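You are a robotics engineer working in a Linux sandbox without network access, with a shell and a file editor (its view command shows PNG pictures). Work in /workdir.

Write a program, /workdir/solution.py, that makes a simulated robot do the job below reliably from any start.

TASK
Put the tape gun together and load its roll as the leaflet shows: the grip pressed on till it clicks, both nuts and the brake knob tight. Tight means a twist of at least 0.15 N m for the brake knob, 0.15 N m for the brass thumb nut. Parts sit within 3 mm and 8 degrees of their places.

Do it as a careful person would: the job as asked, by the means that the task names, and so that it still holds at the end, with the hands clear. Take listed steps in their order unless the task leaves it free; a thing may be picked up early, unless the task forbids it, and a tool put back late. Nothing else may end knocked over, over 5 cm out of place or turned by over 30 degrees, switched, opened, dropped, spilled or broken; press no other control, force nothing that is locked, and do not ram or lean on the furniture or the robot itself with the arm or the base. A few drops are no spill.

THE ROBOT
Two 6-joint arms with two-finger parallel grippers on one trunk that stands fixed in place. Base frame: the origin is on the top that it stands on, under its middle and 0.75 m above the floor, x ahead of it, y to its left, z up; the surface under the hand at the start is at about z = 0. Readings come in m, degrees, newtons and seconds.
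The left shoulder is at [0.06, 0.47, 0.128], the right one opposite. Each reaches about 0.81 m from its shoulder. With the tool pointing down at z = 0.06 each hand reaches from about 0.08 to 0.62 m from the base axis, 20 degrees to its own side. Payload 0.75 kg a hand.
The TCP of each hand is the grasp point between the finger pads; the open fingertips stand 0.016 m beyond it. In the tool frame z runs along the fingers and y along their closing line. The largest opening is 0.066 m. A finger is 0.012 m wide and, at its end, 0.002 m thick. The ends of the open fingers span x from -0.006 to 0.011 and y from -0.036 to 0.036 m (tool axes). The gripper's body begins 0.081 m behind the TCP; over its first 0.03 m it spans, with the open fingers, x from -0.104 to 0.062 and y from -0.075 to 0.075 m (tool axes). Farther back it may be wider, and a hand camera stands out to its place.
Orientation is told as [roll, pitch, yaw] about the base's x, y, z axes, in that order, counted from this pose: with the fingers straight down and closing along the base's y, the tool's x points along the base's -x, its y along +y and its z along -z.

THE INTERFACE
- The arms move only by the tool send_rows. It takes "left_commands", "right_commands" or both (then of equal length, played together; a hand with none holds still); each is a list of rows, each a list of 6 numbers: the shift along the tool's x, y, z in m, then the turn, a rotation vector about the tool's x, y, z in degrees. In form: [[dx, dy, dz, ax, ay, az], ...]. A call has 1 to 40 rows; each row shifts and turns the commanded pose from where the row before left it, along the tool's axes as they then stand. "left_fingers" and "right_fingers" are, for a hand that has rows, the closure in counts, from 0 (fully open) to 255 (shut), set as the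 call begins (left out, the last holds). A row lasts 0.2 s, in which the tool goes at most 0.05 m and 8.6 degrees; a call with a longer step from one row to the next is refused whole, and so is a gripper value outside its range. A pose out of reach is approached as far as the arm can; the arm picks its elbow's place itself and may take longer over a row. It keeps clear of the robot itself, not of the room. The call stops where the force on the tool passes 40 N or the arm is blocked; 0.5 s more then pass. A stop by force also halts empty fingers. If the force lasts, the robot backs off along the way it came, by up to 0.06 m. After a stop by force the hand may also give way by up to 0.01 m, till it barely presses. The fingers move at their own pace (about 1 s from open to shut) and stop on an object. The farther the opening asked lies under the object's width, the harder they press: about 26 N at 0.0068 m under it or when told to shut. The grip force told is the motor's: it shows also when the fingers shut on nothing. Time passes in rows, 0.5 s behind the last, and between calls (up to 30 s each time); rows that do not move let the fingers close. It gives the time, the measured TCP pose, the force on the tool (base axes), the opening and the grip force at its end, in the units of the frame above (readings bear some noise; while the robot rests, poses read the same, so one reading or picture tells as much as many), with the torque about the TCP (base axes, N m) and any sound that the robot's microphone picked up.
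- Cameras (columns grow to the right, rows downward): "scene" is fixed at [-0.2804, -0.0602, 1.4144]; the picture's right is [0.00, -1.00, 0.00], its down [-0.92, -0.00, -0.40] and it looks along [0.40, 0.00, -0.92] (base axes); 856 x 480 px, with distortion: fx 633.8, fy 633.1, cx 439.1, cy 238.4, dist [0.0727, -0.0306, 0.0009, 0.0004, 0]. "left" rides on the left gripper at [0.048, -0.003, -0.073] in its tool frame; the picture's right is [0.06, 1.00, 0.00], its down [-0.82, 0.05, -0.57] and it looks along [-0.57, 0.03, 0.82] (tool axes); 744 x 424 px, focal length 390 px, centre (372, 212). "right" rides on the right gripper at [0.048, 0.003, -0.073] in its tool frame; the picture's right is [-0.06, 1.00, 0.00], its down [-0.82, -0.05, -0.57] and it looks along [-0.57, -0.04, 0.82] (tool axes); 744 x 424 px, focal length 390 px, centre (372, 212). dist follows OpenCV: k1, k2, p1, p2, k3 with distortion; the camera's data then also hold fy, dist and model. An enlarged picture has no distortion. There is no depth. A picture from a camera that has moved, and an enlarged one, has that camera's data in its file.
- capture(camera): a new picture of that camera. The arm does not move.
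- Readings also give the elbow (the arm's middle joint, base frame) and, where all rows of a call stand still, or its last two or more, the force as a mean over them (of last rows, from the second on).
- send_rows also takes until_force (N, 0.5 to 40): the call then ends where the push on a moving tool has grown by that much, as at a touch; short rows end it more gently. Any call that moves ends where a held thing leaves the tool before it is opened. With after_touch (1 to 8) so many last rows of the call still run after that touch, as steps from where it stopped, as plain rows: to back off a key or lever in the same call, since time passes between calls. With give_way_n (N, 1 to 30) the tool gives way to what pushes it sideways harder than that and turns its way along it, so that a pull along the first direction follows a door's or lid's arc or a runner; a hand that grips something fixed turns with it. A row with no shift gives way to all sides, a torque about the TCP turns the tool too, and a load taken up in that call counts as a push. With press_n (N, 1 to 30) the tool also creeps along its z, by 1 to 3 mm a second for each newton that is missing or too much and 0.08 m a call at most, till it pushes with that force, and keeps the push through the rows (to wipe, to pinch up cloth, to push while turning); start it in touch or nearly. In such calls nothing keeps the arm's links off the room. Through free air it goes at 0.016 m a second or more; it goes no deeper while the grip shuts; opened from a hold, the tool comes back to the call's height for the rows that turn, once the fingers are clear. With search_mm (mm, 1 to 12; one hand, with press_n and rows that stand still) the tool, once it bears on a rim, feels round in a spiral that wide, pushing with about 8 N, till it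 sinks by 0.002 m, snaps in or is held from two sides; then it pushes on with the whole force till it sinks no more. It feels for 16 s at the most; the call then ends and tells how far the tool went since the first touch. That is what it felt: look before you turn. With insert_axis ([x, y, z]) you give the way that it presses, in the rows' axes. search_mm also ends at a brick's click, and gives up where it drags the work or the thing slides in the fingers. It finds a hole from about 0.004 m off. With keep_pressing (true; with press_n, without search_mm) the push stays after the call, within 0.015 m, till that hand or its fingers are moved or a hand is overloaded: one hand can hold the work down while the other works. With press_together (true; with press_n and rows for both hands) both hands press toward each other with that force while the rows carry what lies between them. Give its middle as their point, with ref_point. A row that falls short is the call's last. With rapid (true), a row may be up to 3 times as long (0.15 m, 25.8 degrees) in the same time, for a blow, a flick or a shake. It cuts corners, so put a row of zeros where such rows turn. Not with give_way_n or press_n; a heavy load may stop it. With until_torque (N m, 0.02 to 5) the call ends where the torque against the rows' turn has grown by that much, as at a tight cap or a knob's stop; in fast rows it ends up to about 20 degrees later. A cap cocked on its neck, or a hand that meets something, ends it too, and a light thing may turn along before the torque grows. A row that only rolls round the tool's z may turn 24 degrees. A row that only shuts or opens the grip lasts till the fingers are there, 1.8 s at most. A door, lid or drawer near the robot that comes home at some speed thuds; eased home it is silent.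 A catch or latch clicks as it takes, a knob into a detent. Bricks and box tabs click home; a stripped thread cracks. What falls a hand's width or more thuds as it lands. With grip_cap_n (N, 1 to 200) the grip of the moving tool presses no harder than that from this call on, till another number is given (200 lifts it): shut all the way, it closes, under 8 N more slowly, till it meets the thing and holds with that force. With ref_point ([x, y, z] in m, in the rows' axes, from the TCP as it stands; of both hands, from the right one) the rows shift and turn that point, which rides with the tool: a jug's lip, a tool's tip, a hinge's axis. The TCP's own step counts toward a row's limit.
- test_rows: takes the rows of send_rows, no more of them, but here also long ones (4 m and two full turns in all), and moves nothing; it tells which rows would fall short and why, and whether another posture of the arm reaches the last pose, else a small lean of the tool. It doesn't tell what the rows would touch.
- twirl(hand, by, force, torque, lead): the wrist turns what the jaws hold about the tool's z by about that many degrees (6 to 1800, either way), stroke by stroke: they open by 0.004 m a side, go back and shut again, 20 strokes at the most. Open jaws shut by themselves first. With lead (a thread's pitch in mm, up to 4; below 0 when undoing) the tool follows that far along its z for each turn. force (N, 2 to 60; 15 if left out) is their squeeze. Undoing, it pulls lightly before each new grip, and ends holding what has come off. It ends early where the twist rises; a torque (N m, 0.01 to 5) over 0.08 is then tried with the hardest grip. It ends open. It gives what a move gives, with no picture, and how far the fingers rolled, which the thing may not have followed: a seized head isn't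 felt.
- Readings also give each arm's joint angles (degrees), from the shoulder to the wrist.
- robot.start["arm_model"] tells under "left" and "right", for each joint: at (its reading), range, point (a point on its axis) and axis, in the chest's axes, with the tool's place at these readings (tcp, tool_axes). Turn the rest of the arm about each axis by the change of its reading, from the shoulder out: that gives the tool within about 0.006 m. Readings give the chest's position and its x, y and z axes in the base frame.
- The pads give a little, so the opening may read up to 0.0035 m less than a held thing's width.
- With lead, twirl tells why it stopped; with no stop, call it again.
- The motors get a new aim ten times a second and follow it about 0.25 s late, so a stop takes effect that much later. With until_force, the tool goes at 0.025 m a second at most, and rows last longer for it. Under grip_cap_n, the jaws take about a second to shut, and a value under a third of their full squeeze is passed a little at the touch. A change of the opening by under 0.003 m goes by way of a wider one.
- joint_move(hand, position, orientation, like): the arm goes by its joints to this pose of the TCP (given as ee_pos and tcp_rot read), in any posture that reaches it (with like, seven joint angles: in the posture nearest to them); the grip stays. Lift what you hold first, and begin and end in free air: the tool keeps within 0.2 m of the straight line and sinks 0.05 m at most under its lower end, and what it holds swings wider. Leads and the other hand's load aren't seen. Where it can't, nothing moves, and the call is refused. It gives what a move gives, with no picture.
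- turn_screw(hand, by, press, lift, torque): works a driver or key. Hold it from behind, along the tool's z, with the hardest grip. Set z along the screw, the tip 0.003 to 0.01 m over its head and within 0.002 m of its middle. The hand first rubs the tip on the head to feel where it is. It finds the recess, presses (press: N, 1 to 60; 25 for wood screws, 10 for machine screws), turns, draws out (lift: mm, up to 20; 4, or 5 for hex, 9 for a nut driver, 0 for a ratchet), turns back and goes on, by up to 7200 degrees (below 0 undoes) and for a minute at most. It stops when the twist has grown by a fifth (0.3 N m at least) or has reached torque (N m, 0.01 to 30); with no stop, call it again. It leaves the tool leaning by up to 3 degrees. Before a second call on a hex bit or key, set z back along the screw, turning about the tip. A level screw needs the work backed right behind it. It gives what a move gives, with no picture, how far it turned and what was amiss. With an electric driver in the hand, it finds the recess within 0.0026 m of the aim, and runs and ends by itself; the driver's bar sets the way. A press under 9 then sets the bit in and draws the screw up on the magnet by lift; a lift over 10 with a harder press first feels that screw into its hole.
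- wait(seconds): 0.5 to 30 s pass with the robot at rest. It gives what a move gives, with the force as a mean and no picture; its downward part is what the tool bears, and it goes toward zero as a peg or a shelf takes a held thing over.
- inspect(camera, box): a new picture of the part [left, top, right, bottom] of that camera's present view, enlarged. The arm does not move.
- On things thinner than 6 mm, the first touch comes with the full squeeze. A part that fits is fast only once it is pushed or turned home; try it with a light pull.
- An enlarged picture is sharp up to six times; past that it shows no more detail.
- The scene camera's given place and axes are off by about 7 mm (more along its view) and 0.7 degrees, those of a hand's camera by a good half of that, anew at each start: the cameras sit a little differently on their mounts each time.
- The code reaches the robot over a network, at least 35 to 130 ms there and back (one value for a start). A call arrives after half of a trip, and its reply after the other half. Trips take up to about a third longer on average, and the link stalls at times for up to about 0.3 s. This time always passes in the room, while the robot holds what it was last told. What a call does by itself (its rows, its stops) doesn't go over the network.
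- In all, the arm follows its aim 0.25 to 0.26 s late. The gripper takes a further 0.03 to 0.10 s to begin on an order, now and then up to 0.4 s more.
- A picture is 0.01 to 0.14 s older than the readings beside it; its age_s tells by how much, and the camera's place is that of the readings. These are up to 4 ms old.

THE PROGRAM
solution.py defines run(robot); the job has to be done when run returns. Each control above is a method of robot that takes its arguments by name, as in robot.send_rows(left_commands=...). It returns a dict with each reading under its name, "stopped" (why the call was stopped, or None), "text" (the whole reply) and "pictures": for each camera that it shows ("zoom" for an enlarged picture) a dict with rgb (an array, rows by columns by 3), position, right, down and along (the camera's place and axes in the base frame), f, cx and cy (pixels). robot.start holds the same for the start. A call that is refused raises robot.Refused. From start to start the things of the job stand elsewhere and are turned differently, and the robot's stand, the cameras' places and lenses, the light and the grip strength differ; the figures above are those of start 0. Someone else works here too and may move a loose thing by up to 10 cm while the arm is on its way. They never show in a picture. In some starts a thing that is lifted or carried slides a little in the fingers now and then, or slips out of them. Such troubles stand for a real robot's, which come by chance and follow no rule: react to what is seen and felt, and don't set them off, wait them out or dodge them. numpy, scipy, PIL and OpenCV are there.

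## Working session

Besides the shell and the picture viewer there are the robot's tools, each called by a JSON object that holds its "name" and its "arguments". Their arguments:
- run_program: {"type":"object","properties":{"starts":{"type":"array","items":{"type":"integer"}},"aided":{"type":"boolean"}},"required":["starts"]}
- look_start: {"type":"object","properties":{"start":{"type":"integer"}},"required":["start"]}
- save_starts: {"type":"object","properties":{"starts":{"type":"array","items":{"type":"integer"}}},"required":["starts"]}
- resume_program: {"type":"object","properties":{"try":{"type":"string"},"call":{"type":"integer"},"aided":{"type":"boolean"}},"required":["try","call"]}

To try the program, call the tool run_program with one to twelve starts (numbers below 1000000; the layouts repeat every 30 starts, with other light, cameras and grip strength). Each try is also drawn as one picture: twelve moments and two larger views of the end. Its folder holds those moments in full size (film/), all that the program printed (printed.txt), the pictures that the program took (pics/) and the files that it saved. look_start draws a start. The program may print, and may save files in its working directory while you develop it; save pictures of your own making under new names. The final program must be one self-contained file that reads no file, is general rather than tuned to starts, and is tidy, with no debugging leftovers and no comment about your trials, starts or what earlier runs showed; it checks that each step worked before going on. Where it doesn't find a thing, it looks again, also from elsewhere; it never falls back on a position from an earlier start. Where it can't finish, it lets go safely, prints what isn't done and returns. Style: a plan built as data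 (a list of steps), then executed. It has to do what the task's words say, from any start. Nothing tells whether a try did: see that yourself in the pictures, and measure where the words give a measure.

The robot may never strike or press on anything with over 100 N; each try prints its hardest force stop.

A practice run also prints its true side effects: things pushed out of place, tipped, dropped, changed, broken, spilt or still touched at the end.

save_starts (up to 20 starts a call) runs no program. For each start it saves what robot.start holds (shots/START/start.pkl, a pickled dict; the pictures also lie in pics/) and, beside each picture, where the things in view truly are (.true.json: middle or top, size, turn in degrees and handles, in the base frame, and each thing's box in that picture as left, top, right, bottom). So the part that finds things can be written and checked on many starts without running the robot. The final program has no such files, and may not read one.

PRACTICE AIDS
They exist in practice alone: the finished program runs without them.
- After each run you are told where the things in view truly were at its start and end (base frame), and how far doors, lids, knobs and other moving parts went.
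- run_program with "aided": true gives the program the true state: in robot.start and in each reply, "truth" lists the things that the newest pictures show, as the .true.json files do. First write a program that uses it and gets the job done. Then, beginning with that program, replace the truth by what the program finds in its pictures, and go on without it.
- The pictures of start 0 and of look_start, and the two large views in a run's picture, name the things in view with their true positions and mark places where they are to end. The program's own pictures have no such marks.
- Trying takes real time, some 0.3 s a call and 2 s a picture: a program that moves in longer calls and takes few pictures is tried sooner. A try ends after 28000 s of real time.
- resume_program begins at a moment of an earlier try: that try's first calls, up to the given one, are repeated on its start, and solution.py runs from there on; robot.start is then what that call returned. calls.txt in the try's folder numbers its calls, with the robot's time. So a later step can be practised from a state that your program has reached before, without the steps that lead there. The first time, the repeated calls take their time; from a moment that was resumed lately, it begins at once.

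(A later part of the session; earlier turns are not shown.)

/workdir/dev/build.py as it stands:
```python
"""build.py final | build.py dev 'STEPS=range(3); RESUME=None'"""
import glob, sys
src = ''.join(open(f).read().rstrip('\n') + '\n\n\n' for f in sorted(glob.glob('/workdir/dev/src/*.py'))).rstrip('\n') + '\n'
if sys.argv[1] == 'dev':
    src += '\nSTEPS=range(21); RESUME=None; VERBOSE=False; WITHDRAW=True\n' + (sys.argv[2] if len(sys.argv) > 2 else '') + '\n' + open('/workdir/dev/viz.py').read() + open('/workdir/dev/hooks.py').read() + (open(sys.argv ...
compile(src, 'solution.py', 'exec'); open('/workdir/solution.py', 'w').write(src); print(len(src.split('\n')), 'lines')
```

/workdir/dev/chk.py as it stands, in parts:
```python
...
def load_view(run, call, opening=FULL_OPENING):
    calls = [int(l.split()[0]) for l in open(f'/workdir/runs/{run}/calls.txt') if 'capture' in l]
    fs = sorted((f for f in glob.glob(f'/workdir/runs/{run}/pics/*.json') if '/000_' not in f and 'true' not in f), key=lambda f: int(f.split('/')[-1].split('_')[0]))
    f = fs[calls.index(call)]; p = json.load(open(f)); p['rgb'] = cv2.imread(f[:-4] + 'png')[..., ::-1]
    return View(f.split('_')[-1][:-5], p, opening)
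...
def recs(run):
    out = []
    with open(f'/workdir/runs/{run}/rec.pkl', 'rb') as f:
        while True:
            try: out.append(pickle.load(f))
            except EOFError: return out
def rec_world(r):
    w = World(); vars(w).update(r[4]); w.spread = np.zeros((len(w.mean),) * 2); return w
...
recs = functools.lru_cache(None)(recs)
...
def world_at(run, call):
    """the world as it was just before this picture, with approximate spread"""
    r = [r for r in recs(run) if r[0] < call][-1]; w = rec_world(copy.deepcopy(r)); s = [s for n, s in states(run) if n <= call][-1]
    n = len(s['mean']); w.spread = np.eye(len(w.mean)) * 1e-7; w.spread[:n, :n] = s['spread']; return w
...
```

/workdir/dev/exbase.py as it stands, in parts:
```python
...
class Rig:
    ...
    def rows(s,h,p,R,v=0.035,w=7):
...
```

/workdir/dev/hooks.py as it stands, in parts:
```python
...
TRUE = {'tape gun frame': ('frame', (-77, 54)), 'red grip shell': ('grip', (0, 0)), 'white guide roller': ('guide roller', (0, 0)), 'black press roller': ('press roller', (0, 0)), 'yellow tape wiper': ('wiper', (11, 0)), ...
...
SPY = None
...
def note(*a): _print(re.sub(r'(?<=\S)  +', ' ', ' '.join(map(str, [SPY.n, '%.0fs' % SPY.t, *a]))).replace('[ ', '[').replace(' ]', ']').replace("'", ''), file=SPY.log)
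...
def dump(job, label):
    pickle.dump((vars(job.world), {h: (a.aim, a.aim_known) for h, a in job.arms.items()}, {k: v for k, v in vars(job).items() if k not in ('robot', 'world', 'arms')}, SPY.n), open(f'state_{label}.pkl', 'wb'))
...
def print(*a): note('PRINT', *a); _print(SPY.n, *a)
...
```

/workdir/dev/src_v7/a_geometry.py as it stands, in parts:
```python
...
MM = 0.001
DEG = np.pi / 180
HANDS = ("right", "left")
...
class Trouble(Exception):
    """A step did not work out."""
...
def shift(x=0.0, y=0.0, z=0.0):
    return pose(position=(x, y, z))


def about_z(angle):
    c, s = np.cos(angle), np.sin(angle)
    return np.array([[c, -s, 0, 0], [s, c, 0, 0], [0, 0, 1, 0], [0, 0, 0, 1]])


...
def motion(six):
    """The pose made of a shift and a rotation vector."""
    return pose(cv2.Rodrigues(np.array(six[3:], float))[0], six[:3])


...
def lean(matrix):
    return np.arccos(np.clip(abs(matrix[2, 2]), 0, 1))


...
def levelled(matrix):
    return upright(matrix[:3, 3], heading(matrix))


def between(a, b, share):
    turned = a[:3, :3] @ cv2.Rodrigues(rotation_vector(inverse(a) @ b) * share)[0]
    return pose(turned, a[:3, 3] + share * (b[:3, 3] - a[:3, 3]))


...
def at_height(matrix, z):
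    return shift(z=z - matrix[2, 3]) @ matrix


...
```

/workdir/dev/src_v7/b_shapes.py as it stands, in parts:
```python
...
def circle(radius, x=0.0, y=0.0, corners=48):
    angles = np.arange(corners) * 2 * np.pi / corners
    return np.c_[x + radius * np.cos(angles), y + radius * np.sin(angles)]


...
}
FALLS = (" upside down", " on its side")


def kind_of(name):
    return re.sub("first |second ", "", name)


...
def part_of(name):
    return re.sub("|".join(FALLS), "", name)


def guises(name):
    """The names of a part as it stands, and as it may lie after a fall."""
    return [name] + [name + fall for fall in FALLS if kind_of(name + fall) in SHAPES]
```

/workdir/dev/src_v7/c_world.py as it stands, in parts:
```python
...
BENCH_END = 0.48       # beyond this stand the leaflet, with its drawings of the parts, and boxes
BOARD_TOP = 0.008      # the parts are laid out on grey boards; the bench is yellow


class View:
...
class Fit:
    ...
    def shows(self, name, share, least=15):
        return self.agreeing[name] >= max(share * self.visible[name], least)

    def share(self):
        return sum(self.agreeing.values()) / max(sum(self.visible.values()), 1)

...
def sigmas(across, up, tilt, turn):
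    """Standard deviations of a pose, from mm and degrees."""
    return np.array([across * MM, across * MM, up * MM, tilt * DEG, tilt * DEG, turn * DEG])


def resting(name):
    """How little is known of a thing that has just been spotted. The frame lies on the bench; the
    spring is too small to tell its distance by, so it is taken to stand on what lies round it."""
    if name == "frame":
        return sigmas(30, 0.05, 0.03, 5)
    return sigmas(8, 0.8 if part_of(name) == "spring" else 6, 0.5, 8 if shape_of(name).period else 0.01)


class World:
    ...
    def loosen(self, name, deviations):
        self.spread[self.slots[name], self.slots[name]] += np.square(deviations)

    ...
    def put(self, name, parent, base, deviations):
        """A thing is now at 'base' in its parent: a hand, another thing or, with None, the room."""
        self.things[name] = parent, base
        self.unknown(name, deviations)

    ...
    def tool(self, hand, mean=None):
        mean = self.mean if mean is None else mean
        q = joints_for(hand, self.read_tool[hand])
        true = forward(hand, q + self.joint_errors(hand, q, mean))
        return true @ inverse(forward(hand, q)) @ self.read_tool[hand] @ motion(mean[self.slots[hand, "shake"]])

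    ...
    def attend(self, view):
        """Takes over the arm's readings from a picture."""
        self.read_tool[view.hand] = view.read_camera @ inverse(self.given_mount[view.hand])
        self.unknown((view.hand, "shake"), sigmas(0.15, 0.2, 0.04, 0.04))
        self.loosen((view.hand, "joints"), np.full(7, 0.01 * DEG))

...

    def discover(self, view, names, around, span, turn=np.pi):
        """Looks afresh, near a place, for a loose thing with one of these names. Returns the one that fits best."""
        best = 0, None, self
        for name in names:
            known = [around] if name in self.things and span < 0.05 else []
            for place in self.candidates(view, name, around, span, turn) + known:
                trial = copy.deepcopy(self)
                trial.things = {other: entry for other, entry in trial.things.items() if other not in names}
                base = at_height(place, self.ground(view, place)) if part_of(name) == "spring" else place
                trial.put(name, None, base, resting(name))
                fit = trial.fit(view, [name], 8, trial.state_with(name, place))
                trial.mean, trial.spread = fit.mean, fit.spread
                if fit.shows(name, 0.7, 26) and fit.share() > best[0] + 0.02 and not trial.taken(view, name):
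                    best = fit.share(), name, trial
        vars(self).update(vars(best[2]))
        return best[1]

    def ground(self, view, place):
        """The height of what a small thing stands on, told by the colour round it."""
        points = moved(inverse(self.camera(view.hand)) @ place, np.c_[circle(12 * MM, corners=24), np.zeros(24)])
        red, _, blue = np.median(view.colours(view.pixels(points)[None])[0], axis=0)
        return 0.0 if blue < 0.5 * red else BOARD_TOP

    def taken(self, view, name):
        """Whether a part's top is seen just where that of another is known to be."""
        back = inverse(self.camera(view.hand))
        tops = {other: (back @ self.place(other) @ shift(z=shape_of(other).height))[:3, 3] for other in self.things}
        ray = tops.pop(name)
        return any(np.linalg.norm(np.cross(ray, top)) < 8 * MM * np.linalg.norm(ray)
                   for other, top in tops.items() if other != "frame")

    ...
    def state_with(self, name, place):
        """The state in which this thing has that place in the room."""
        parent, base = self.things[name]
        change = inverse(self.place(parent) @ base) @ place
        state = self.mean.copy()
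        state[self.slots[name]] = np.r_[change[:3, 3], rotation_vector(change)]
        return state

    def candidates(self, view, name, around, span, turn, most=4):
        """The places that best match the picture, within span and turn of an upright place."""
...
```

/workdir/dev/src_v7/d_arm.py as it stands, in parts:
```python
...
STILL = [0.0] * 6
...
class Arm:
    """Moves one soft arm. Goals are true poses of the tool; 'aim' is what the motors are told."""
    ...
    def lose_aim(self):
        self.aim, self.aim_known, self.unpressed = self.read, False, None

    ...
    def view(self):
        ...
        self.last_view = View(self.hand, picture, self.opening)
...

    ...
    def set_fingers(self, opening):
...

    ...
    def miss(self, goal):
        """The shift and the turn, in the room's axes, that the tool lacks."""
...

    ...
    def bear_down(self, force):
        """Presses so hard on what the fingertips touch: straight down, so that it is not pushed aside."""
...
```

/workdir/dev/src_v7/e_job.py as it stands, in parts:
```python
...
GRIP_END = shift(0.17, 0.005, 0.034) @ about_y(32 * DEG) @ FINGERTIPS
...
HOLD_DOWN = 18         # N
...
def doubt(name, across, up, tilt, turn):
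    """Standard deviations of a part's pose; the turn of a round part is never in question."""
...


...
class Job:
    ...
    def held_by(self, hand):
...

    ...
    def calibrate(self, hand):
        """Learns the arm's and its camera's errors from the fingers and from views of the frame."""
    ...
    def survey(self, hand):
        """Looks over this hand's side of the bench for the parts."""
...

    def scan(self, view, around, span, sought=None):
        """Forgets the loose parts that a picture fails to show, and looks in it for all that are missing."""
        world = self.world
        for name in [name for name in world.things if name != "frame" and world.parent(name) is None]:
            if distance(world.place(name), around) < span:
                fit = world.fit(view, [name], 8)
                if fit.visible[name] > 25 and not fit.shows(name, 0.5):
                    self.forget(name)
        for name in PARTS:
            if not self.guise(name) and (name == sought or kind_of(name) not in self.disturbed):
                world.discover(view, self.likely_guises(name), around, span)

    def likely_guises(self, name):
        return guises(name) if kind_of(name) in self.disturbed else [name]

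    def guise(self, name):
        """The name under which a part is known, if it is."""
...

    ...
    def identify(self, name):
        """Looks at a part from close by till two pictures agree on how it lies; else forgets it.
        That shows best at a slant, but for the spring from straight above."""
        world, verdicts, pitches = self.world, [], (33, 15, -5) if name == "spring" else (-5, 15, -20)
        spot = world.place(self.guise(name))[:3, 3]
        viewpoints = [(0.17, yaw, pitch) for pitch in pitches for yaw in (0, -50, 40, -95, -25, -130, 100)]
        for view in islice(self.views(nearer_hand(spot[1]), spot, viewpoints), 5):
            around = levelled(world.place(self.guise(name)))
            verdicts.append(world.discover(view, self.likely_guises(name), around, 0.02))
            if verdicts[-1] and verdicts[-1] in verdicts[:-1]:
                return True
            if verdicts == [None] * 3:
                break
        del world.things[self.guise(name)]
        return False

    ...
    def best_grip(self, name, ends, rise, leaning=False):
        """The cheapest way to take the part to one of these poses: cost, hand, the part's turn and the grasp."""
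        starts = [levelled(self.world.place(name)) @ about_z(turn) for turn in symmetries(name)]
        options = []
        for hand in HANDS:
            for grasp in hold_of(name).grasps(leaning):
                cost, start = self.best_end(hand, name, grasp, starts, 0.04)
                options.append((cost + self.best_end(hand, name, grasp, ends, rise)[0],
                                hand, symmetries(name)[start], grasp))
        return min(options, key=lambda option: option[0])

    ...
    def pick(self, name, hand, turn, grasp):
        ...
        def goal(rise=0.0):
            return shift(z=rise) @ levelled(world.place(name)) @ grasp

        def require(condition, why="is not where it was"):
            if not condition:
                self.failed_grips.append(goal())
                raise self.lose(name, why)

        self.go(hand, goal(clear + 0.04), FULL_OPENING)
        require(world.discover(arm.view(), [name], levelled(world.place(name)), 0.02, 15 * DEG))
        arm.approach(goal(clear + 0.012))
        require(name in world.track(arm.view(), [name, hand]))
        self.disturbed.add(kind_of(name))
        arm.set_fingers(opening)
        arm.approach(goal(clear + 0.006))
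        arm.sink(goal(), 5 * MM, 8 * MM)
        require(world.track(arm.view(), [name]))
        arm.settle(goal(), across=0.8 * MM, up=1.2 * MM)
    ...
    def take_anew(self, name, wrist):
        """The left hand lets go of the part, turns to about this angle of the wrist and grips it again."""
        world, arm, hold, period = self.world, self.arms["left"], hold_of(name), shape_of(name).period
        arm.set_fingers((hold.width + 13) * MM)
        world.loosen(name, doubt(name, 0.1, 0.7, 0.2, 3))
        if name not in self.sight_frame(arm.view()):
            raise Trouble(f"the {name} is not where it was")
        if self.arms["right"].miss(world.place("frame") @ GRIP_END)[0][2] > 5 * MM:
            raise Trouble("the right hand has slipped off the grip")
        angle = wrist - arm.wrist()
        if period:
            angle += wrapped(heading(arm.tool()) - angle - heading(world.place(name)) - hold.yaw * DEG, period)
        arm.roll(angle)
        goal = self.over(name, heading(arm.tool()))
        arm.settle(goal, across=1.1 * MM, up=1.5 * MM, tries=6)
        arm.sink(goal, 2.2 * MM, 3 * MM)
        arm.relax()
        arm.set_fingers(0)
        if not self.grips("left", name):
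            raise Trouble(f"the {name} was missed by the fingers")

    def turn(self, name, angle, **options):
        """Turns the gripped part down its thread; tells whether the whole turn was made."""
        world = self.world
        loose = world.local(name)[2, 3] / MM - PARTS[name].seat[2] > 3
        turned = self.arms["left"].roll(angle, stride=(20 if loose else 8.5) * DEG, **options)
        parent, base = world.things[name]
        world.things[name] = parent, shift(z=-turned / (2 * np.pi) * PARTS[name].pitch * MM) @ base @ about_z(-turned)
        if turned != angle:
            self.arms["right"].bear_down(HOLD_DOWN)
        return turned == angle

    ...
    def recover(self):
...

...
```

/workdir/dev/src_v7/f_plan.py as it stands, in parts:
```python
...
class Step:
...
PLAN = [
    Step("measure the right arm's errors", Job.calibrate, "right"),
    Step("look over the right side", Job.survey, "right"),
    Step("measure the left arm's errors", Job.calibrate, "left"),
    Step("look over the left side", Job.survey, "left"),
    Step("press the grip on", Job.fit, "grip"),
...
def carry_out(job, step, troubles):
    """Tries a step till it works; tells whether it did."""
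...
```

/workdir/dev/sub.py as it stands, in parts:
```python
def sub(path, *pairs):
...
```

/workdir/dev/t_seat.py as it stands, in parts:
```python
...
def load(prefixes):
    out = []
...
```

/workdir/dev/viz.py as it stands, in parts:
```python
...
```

View /tmp/s.png

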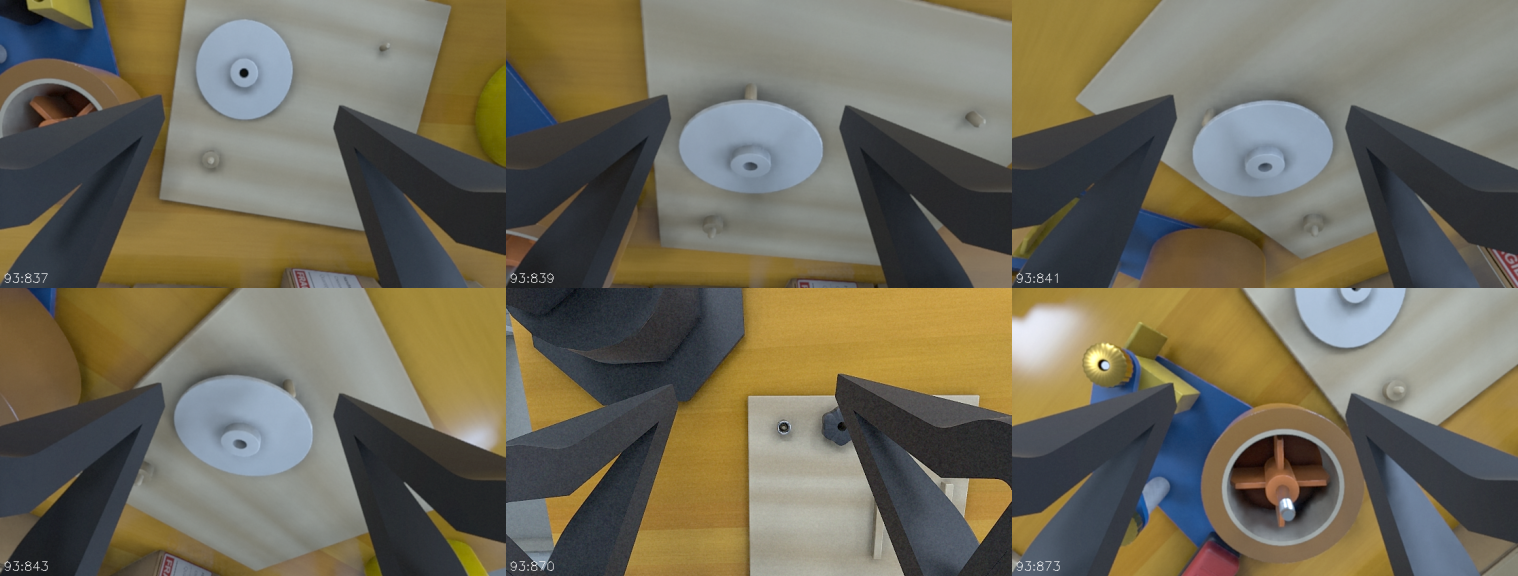

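```bash
cd /workdir && cat > /tmp/c.py <<'E'
exec(open('/workdir/dev/chk.py').read())
runs = sorted(r for r in os.listdir('/workdir/runs') if r[:3] in ('017','020','023','028','031','032','033'))
print(len(runs))
for run in runs:
    try: L = open(f'/workdir/runs/{run}/log.txt').read().split('\n')
    except: continue
    for l in L:
        if 'PRINT' in l and ('left the tool' in l or 'slipped' in l):
            n = int(l.split()[0]); title = l.split('PRINT ')[1].split(':')[0]; name = next((s.subject for s in PLAN if s.title == title), '?')
            try: R = recs(run)
            except: R = []
            before = [t for r in R if r[0] <= n for t in r[5] if TRUE[t['name']][0] == kind_of(name)][-1:]
            after = [t for r in R if n < r[0] < n + 40 for t in r[5] if TRUE[t['name']][0] == kind_of(name)][:2]
            print(run, n, name, 'OUT' if 'left the' in l else 'slip', re.findall(r'row \d+', l), [(np.round(t['centre'], 3).tolist(), t.get('tilt')) for t in before], '->', [(np.round(t['centre'], 3).tolist(), t.get('tilt')) for t in after[:1 + (kind_of(name) == 'nut')]], 'GAVE' if any('GAVE' in x for x in L) else '')
E
python3 /tmp/c.py; cat dev/x/flip2.py
```

```text
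76
020_start30 487 second nut OUT ['row 9'] [([0.248, 0.016, 0.069], 0)] -> [([0.19, -0.126, 0.007], 0), ([0.248, 0.016, 0.069], 0)] 
020_start32 199 wiper slip [] [([0.362, -0.337, 0.034], 0)] -> [([0.214, -0.353, 0.193], 2)] GAVE
020_start33 658 hub slip [] [([0.227, 0.209, 0.035], 0)] -> [([0.226, 0.211, 0.035], 0)] GAVE
020_start33 754 roll slip [] [([0.351, 0.311, 0.032], 0)] -> [([0.351, 0.309, 0.032], 0)] GAVE
020_start39 515 second nut OUT ['row 9'] [([0.267, 0.029, 0.069], 0)] -> [([0.17, 0.139, 0.007], 180), ([0.267, 0.029, 0.069], 0)] GAVE
028_start55 808 disc OUT ['row 13'] [([0.182, 0.346, 0.055], 1)] -> [([0.264, 0.136, 0.011], 4)] 
028_start57 478 second nut slip [] [([0.265, 0.004, 0.069], 0)] -> [([0.202, -0.069, 0.007], 180), ([0.265, 0.004, 0.069], 0)] GAVE
028_start57 482 second nut OUT ['row 2'] [([0.265, 0.004, 0.069], 0)] -> [([0.202, -0.069, 0.007], 180), ([0.265, 0.004, 0.069], 0)] GAVE
028_start57 634 second nut slip [] [([0.263, 0.009, 0.069], 0)] -> [([0.231, 0.101, 0.076], 142), ([0.262, 0.012, 0.069], 0)] GAVE
028_start58 527 second nut slip [] [([0.252, 0.024, 0.069], 0)] -> [([0.228, 0.358, 0.224], 1), ([0.252, 0.024, 0.069], 0)] 
028_start59 310 first nut slip [] [([0.188, -0.234, 0.015], 0)] -> [([0.188, -0.184, 0.015], 0), ([0.193, -0.269, 0.015], 180)] GAVE
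028_start59 430 first nut slip [] [([0.189, -0.275, 0.055], 178)] -> [] GAVE
028_start60 926 spring slip [] [([0.328, 0.083, 0.113], 4)] -> [([0.212, 0.361, 0.227], 0)] 
028_start60 983 spring slip [] [([0.327, 0.083, 0.107], 6)] -> [([0.214, 0.359, 0.223], 1)] 
028_start61 742 hub OUT ['row 10'] [([0.243, 0.215, 0.069], 1)] -> [([0.32, 0.137, 0.035], 0)] 
028_start61 828 roll OUT ['row 1'] [([0.35, 0.333, 0.066], 1)] -> [([0.343, 0.29, 0.032], 0)] 
028_start61 913 disc slip [] [([0.234, 0.344, 0.013], 0)] -> [([0.231, 0.345, 0.013], 0)] 
028_start61 1059 spring slip [] [([0.354, 0.113, 0.107], 3)] -> [([0.22, 0.355, 0.225], 1)] 
028_start61 1098 spring slip [] [([0.169, 0.004, 0.03], 2)] -> [([0.22, 0.355, 0.227], 1)] 
028_start61 1134 spring slip [] [([0.168, 0.0, 0.006], 0)] -> [([0.166, 0.008, 0.006], 0)] 
028_start62 536 second nut OUT ['row 8'] [([0.241, -0.003, 0.069], 0)] -> [([0.192, -0.158, 0.015], 0), ([0.241, -0.003, 0.069], 0)] GAVE
028_start62 604 second nut OUT ['row 2'] [([0.241, -0.003, 0.069], 0)] -> [([0.142, -0.104, 0.007], 180), ([0.241, -0.003, 0.069], 0)] GAVE
028_start64 966 spring slip [] [([0.323, 0.08, 0.112], 3)] -> [([0.221, 0.361, 0.224], 1)] 
028_start64 1038 spring slip [] [([0.326, 0.078, 0.11], 3)] -> [([0.222, 0.36, 0.226], 2)] 
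031_start66 96 guide roller OUT ['row 2'] [([0.372, -0.244, 0.066], 2)] -> [([0.372, -0.244, 0.034], 0)] 
031_start70 53 grip slip [] [([0.242, -0.319, 0.016], 0)] -> [([0.24, -0.313, 0.016], 0)] 
031_start73 318 side bar slip [] [([0.28, -0.2, 0.019], 0)] -> [([0.278, -0.203, 0.019], 0)] GAVE
032_start80 786 roll OUT ['row 8'] [([0.366, 0.324, 0.064], 2)] -> [([0.296, 0.211, 0.032], 0)] 
032_start82 815 roll OUT ['row 1'] [([0.33, 0.332, 0.067], 2)] -> [([0.29, 0.237, 0.032], 0)] 
032_start83 313 side bar OUT ['row 2'] [([0.283, -0.215, 0.054], 2)] -> [([0.284, -0.213, 0.019], 0)] 
032_start83 780 hub OUT ['row 2'] [([0.217, 0.212, 0.072], 1)] -> [([0.217, 0.21, 0.035], 0)] 
033_start93 818 disc OUT ['row 11'] [([0.234, 0.342, 0.051], 1)] -> [([0.267, 0.213, 0.02], 10)] GAVE

def attempt(job, action, subject):
    note('TEST', action.__name__, subject)
    ok = carry_out(job, Step(action.__name__, action, subject), (Trouble, SPY.Refused))
    print(action.__name__, subject, ok, [(t.get('tilt'), t['centre']) for t in SPY.truth or [] if t['name'] in TRUE and TRUE[t['name']][0] == kind_of(subject)])
def topple(job, name):
    global PICK_LEAN, TURN_OVER
    job.retrieve(name); old = HOLDS[kind_of(name)]; HOLDS[kind_of(name)] = TEST[name]; PICK_LEAN, TURN_OVER = 34 * DEG, -86 * DEG
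    try: job.turn_over(name)
    finally: HOLDS[kind_of(name)] = old; PICK_LEAN, TURN_OVER = 32 * DEG, -78 * DEG
TEST = {'first nut': Hold(24, 6.5, spot=(-1.5, 0)), 'spring': Hold(14, 4), 'knob': Hold(34.5, 7.5, spot=(-2, 0)), 'guide roller': Hold(18, 30), 'press roller': Hold(32, 30)}
def custom(job):
    global TRIES
    TRIES = 2
    job.calibrate('right'); job.survey('right')
    for name in NAMES:
        dump(job, name[:2] + 'a'); attempt(job, topple, name); dump(job, name[:2] + 'b'); attempt(job, Job.retrieve, name)
    job.withdraw()
```

```bash
cd /workdir && cat > /tmp/e.py <<'E'
exec(open('/workdir/dev/sub.py').read())
sub('src/a_geometry.py',
('''def between(a, b, share):''','''def stance(matrix):
    """A thing's pose, levelled unless it clearly leans."""
    return matrix if lean(matrix) > 2.5 * DEG else levelled(matrix)


def between(a, b, share):'''))
sub('src/b_shapes.py',
('''FALLS = (" upside down", " on its side")
''','''FALLS = (" upside down", " on its side")
BROAD = ("grip", "side bar", "washer", "hub", "roll", "disc")     # these may end up propped on a peg or an edge
'''))
sub('src/c_world.py',
('''BOARD_TOP = 0.008      # the parts are laid out on grey boards; the bench is yellow
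''','''BOARD_TOP = 0.008      # the parts are laid out on grey boards; the bench is yellow
TILTS = [motion([0, 0, 0, x, y, 0]) for x, y in [(0, 0), *circle(12 * DEG, corners=6)]]
'''))
between('src/c_world.py','    def discover(self','    def ground(self','''    def supposing(self, view, names, name, place, propped=False):
        """The fit of a loose thing that lies about there under one of its names, and the world that results."""
        trial = copy.deepcopy(self)
        trial.things = {other: entry for other, entry in trial.things.items() if other not in names}
        base = at_height(place, self.ground(view, place)) if part_of(name) == "spring" else place
        trial.put(name, None, base, resting(name) + propped * sigmas(0, 4, 8, 0))
        fit = trial.fit(view, [name], 12 if propped else 8, trial.state_with(name, place))
        trial.mean, trial.spread = fit.mean, fit.spread
        return fit, trial

    def discover(self, view, names, around, span, turn=np.pi, disturbed=False):
        """Looks afresh, near a place, for a loose thing with one of these names. Returns the one that fits best."""
        best = 0, None, self
        for name in names:
            known = [around] if name in self.things and span < 0.05 else []
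            places = self.candidates(view, name, levelled(around), span, turn) + known
            guesses = [(place, False) for place in places]
            if disturbed and name in BROAD:
                guesses += [(place @ tilt, True) for place in known or places[:2] for tilt in TILTS]
            for place, propped in guesses:
                if not (propped and best[0] > 0.86):
                    fit, trial = self.supposing(view, names, name, place, propped)
                    worth = fit.share() - 0.06 * propped
                    if fit.shows(name, 0.7, 26) and worth > best[0] + 0.02 and not trial.taken(view, name):
                        best = worth, name, trial
        vars(self).update(vars(best[2]))
        return best[1]

''')
sub('src/e_job.py',
('''                world.discover(view, self.likely_guises(name), around, span)

    def likely_guises(self, name):
        return guises(name) if kind_of(name) in self.disturbed else [name]
''','''                self.spot(view, name, around, span)

    def spot(self, view, name, around, span):
        """Looks in a picture for a part, however it may have come to lie."""
        disturbed = kind_of(name) in self.disturbed
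        return self.world.discover(view, guises(name) if disturbed else [name], around, span, disturbed=disturbed)
'''),
('''            around = levelled(world.place(self.guise(name)))
            verdicts.append(world.discover(view, self.likely_guises(name), around, 0.02))
''','''            verdicts.append(self.spot(view, name, stance(world.place(self.guise(name))), 0.02))
'''),
('''starts = [levelled(self.world.place(name)) @ about_z(turn)''','''starts = [stance(self.world.place(name)) @ about_z(turn)'''),
('''            return shift(z=rise) @ levelled(world.place(name)) @ grasp''','''            return shift(z=rise) @ stance(world.place(name)) @ grasp'''),
('''        require(world.discover(arm.view(), [name], levelled(world.place(name)), 0.02, 15 * DEG))''',
 '''        require(world.discover(arm.view(), [name], stance(world.place(name)), 0.02, 15 * DEG, name in self.disturbed))'''),
('''        arm.set_fingers((hold.width + 13) * MM)
        world.loosen(name, doubt(name, 0.1, 0.7, 0.2, 3))
''','''        arm.set_fingers((hold.width + 13) * MM)
        if self.arms["right"].unpressed is None:
            self.arms["right"].bear_down(HOLD_DOWN)
        world.loosen(name, doubt(name, 0.1, 0.7, 0.2, 3))
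'''),
('''        if self.arms["right"].miss(world.place("frame") @ GRIP_END)[0][2] > 5 * MM:''','''        if abs(self.arms["right"].miss(world.place("frame") @ GRIP_END)[0][2] + 1.5 * MM) > 6.5 * MM:'''),
('''        if turned != angle:
            self.arms["right"].bear_down(HOLD_DOWN)
''',''),
('''        """The left hand lets go of the part, turns to about this angle of the wrist and grips it again."""''',
'''        """The left hand lets go of the part, turns to about this angle of the wrist and grips it again.
        Any stop takes away the right hand's push, so that is renewed."""'''))
E
cat dev/sub.py; python3 /tmp/e.py; sed -n '/def supposing/,/def ground/p' dev/src/c_world.py | tail -8; grep -h HOLD runs/03[23]_*/log.txt | sed 's/.*miss \[\([^]]*\)\].*/\1/' | awk '{print $3}' | sort -n | awk '{a[NR]=$1} END{print a[1],a[2],a[3],a[int(NR/2)],a[NR-2],a[NR-1],a[NR]}'; grep -n "likely_guises" -r dev/*.py dev/x
```

```text
def sub(path, *pairs):
    path='/workdir/dev/'+path; s=open(path).read()
    for a,b in pairs:
        assert s.count(a)==1, (s.count(a), a)
        s=s.replace(a,b)
    open(path,'w').write(s)
def between(path, first, last, new):
    path='/workdir/dev/'+path; s=open(path).read(); assert s.count(first)==1,(s.count(first),first)
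    a=s.index(first); b=s.index(last,a+1) if last else len(s); open(path,'w').write(s[:a]+new+s[b:])
                    fit, trial = self.supposing(view, names, name, place, propped)
                    worth = fit.share() - 0.06 * propped
                    if fit.shows(name, 0.7, 26) and worth > best[0] + 0.02 and not trial.taken(view, name):
                        best = worth, name, trial
        vars(self).update(vars(best[2]))
        return best[1]

    def ground(self, view, place):
-2.7 -2.6 -2.5 -1.3 -0.5 -0.4 -0.4
```

```bash
cd /workdir && cat > /tmp/a.py <<'E'
exec(open('/workdir/dev/chk.py').read())
run='033_start93'; w=world_at(run,831); w.things.pop('disc',None); ims=[]
for call in (837,839,841,843):
    v=load_view(run,call); w.attend(v); t=time.time()
    around, span = (shift(0.34,0.22,BOARD_TOP),0.14) if call==837 else (stance(w.place('disc')),0.02)
    r=w.discover(v,['disc'],around,span,disturbed=True); f=w.fit(v,['disc'],3); P=w.place('disc')
    print(call,r,'%.2f/%d'%(f.share(),f.agreeing['disc']),P[:3,3]/MM,P[:2,2]/DEG,'%.1f'%(lean(P)/DEG),'%.1fs'%(time.time()-t))
# flat broad parts must stay flat
for run in ('033_start93','033_start94','032_start82','032_start83'):
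    L=open(f'/workdir/runs/{run}/log.txt').read().split('\n')
    for l in L:
        m=re.match(r'(\d+) \d+s +discover (\w+) (.*?) True',l)
        if m and m[3] in BROAD and int(m[1])!=837:
            call=int(m[1]); r=[r for r in recs(run) if r[0]==call and r[3]==[m[3]]][0]; w=world_at(run,call); P0=rec_world(r).place(m[3]); v=load_view(run,call); w.attend(v)
            n=w.discover(v,[m[3]],shift(1*MM,1*MM)@levelled(P0),0.02,15*DEG,True); P=w.place(m[3]) if n else P0
            print(run[-2:],call,m[3],bool(n),'%.1f'%(lean(P)/DEG),end=' | ')
    print()
E
python3 /tmp/a.py
```

```text
837 disc 1.00/96 [267.7  212.93  14.96] [ 9.9  -1.36] 10.0 0.2s
839 disc 0.98/91 [268.12 211.14  14.6 ] [10.13 -1.59] 10.3 0.1s
841 disc 0.99/92 [268.6  211.27  14.52] [10.19 -1.62] 10.4 0.1s
843 disc 0.97/90 [267.55 210.9   14.73] [10.2 -1.6] 10.4 0.1sTraceback (most recent call last):
  File "/tmp/a.py", line 14, in <module>
    call=int(m[1]); r=[r for r in recs(run) if r[0]==call and r[3]==[m[3]]][0]; w=world_at(run,call); P0=rec_world(r).place(m[3]); v=load_view(run,call); w.attend(v)
                                                                                  ~~~~~~~~^^^^^^^^^^
  File "<string>", line 37, in world_at
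ValueError: could not broadcast input array from shape (92,92) into shape (44,44)
```

```bash
cd /workdir && sed -i 's/    n = len(s\[.mean.\]); w.spread = np.eye(len(w.mean)) \* 1e-7; w.spread\[:n, :n\] = s\[.spread.\]; return w/    n = min(len(s["mean"]), len(w.mean)); w.spread = np.eye(len(w.mean)) * 1e-7; w.spread[:n, :n] = s["spread"][:n, :n]; return w/' dev/chk.py && sed -i 's/for n, s in states(run) if n <= call/for n, s in states(run) if n < call/' dev/chk.py && python3 /tmp/a.py | tail -5
```

```text
843 disc 0.97/90 [267.55 210.9   14.73] [10.2 -1.6] 10.4 0.1s
93 17 grip True 0.0 | 93 17 side bar True 0.1 | 93 32 washer True 0.1 | 93 32 hub True 0.2 | 93 32 roll True 0.1 | 93 32 disc True 0.0 | 93 35 grip True 0.1 | 93 261 side bar True 0.1 | 93 584 washer True 0.2 | 93 695 hub True 0.1 | 93 752 roll True 0.2 | 93 800 disc True 0.2 | 93 873 disc True 8.0 | 93 931 disc True 9.9 | 93 967 disc True 8.3 | 93 1025 disc True 9.9 | 93 1061 disc True 7.2 | 93 1119 disc True 9.9 | 93 1155 disc True 8.4 | 93 1213 disc True 9.6 | 93 1249 disc True 8.7 | 93 1307 disc True 9.9 | 93 1343 disc True 8.4 | 93 1401 disc True 9.8 | 93 1437 disc True 7.9 | 
94 17 grip True 0.0 | 94 17 side bar True 0.0 | 94 32 washer True 0.1 | 94 32 hub True 0.1 | 94 32 roll True 0.2 | 94 32 disc True 0.1 | 94 35 grip True 0.2 | 94 303 side bar True 0.2 | 94 673 washer True 0.0 | 94 725 hub True 0.1 | 94 769 roll True 0.2 | 94 812 disc True 0.2 | 
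82 19 grip True 0.2 | 82 19 side bar True 0.1 | 82 34 washer True 0.0 | 82 34 hub True 0.0 | 82 34 roll True 0.1 | 82 34 disc True 0.1 | 82 37 grip True 0.2 | 82 292 side bar True 0.1 | 82 694 washer True 0.1 | 82 754 hub True 0.1 | 82 798 roll True 0.1 | 82 825 roll True 0.3 | 82 827 roll True 0.1 | 82 829 roll True 0.2 | 82 831 roll True 0.1 | 82 884 disc True 0.2 | 
83 17 grip True 0.0 | 83 17 side bar True 0.1 | 83 32 washer True 0.1 | 83 32 hub True 0.2 | 83 32 roll True 0.0 | 83 32 disc True 0.1 | 83 35 grip True 0.1 | 83 300 side bar True 0.1 | 83 323 side bar True 0.2 | 83 325 side bar True 0.3 | 83 327 side bar True 0.3 | 83 329 side bar True 0.1 | 83 705 washer True 0.1 | 83 764 hub True 0.2 | 83 790 hub True 0.3 | 83 792 hub True 0.2 | 83 794 hub True 0.3 | 83 796 hub True 0.2 | 83 854 roll True 0.1 | 83 903 disc True 0.2 | 
```

```bash
cd /workdir && ls shots | tr '\n' ' '; cat > dev/x/drop.py <<'E'

GROUPS = [['grip', 'guide roller', 'wiper'], ['side bar', 'knob', 'press roller'], ['washer', 'hub', 'roll', 'disc']]
DROPS = {}
def custom(job):
    global TRIES
    TRIES = 4
    key = int(round(job.arms['right'].reply['right_ee_pos'][0] * 1e3)) if False else None
    pos = np.array(SPY.start['right_ee_pos']); key = min(KEYS, key=lambda k: np.linalg.norm(np.array(k[0]) - pos)); group = GROUPS[key[1]]
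    rng = np.random.default_rng(key[2])
    send = Arm.send
    def dropping(self, rows, opening=None, **options):
        held = job.held_by(self.hand)
        if held and DROPS.get(held[0], 0) > 0 and len(rows) >= 8 and np.abs(np.array(rows)[:, :2]).sum() > 0.06:
            DROPS[held[0]] -= 1
            send(self, rows[:int(rng.uniform(0.2, 0.8) * (len(rows) - 2))] + [STILL], opening, **options)
            note('DROP', held[0], self.tool()[:3, 3] / MM)
            send(self, [STILL], self.opening + 10 * MM); send(self, [STILL], 0)
            for arm in self.arms.values(): arm.lose_aim()
            raise Trouble('dropped')
        return send(self, rows, opening, **options)
    Arm.send = dropping
    for hand in HANDS: job.calibrate(hand); job.survey(hand)
    for name in group:
        DROPS[name] = 2; dump(job, name[:2]); note('STEP', name)
        ok = carry_out(job, Step(name, Job.fit, name), (Trouble, SPY.Refused)); DROPS[name] = 0
        print(name, 'OK' if ok else 'FAILED', [(t.get('tilt'), t['centre']) for t in SPY.truth or [] if t['name'] in TRUE and TRUE[t['name']][0] == name])
        if not ok:
            try: job.recover()
            except Trouble as t: print(t)
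E
python3 - <<'E'
import pickle
S=[s for s in range(12)]
K=[(list(map(float,pickle.load(open(f'/workdir/shots/{s}/start.pkl','rb'))['right_ee_pos'])),s%3,s) for s in S]
print(K); open('/tmp/keys','w').write('KEYS='+repr(K))
E
```

```text
0 1 10 11 12 13 14 15 16 17 18 19 2 20 21 22 23 24 25 26 27 28 29 3 4 5 6 7 8 9 [([0.3097, -0.1715, 0.2475], 0, 0), ([0.3101, -0.1723, 0.2779], 1, 1), ([0.3544, -0.223, 0.2474], 2, 2), ([0.3068, -0.1773, 0.28], 0, 3), ([0.3082, -0.1759, 0.2479], 1, 4), ([0.3514, -0.2275, 0.248], 2, 5), ([0.3073, -0.1763, 0.2476], 0, 6), ([0.3034, -0.183, 0.2476], 1, 7), ([0.3117, -0.168, 0.247], 2, 8), ([0.2862, -0.2087, 0.2855], 0, 9), ([0.2959, -0.1945, 0.2909], 1, 10), ([0.304, -0.1827, 0.248], 2, 11)]
```

```bash
cd /workdir && python3 dev/build.py dev "$(cat /tmp/keys)" dev/x/drop.py
```

```text
2050 lines
```

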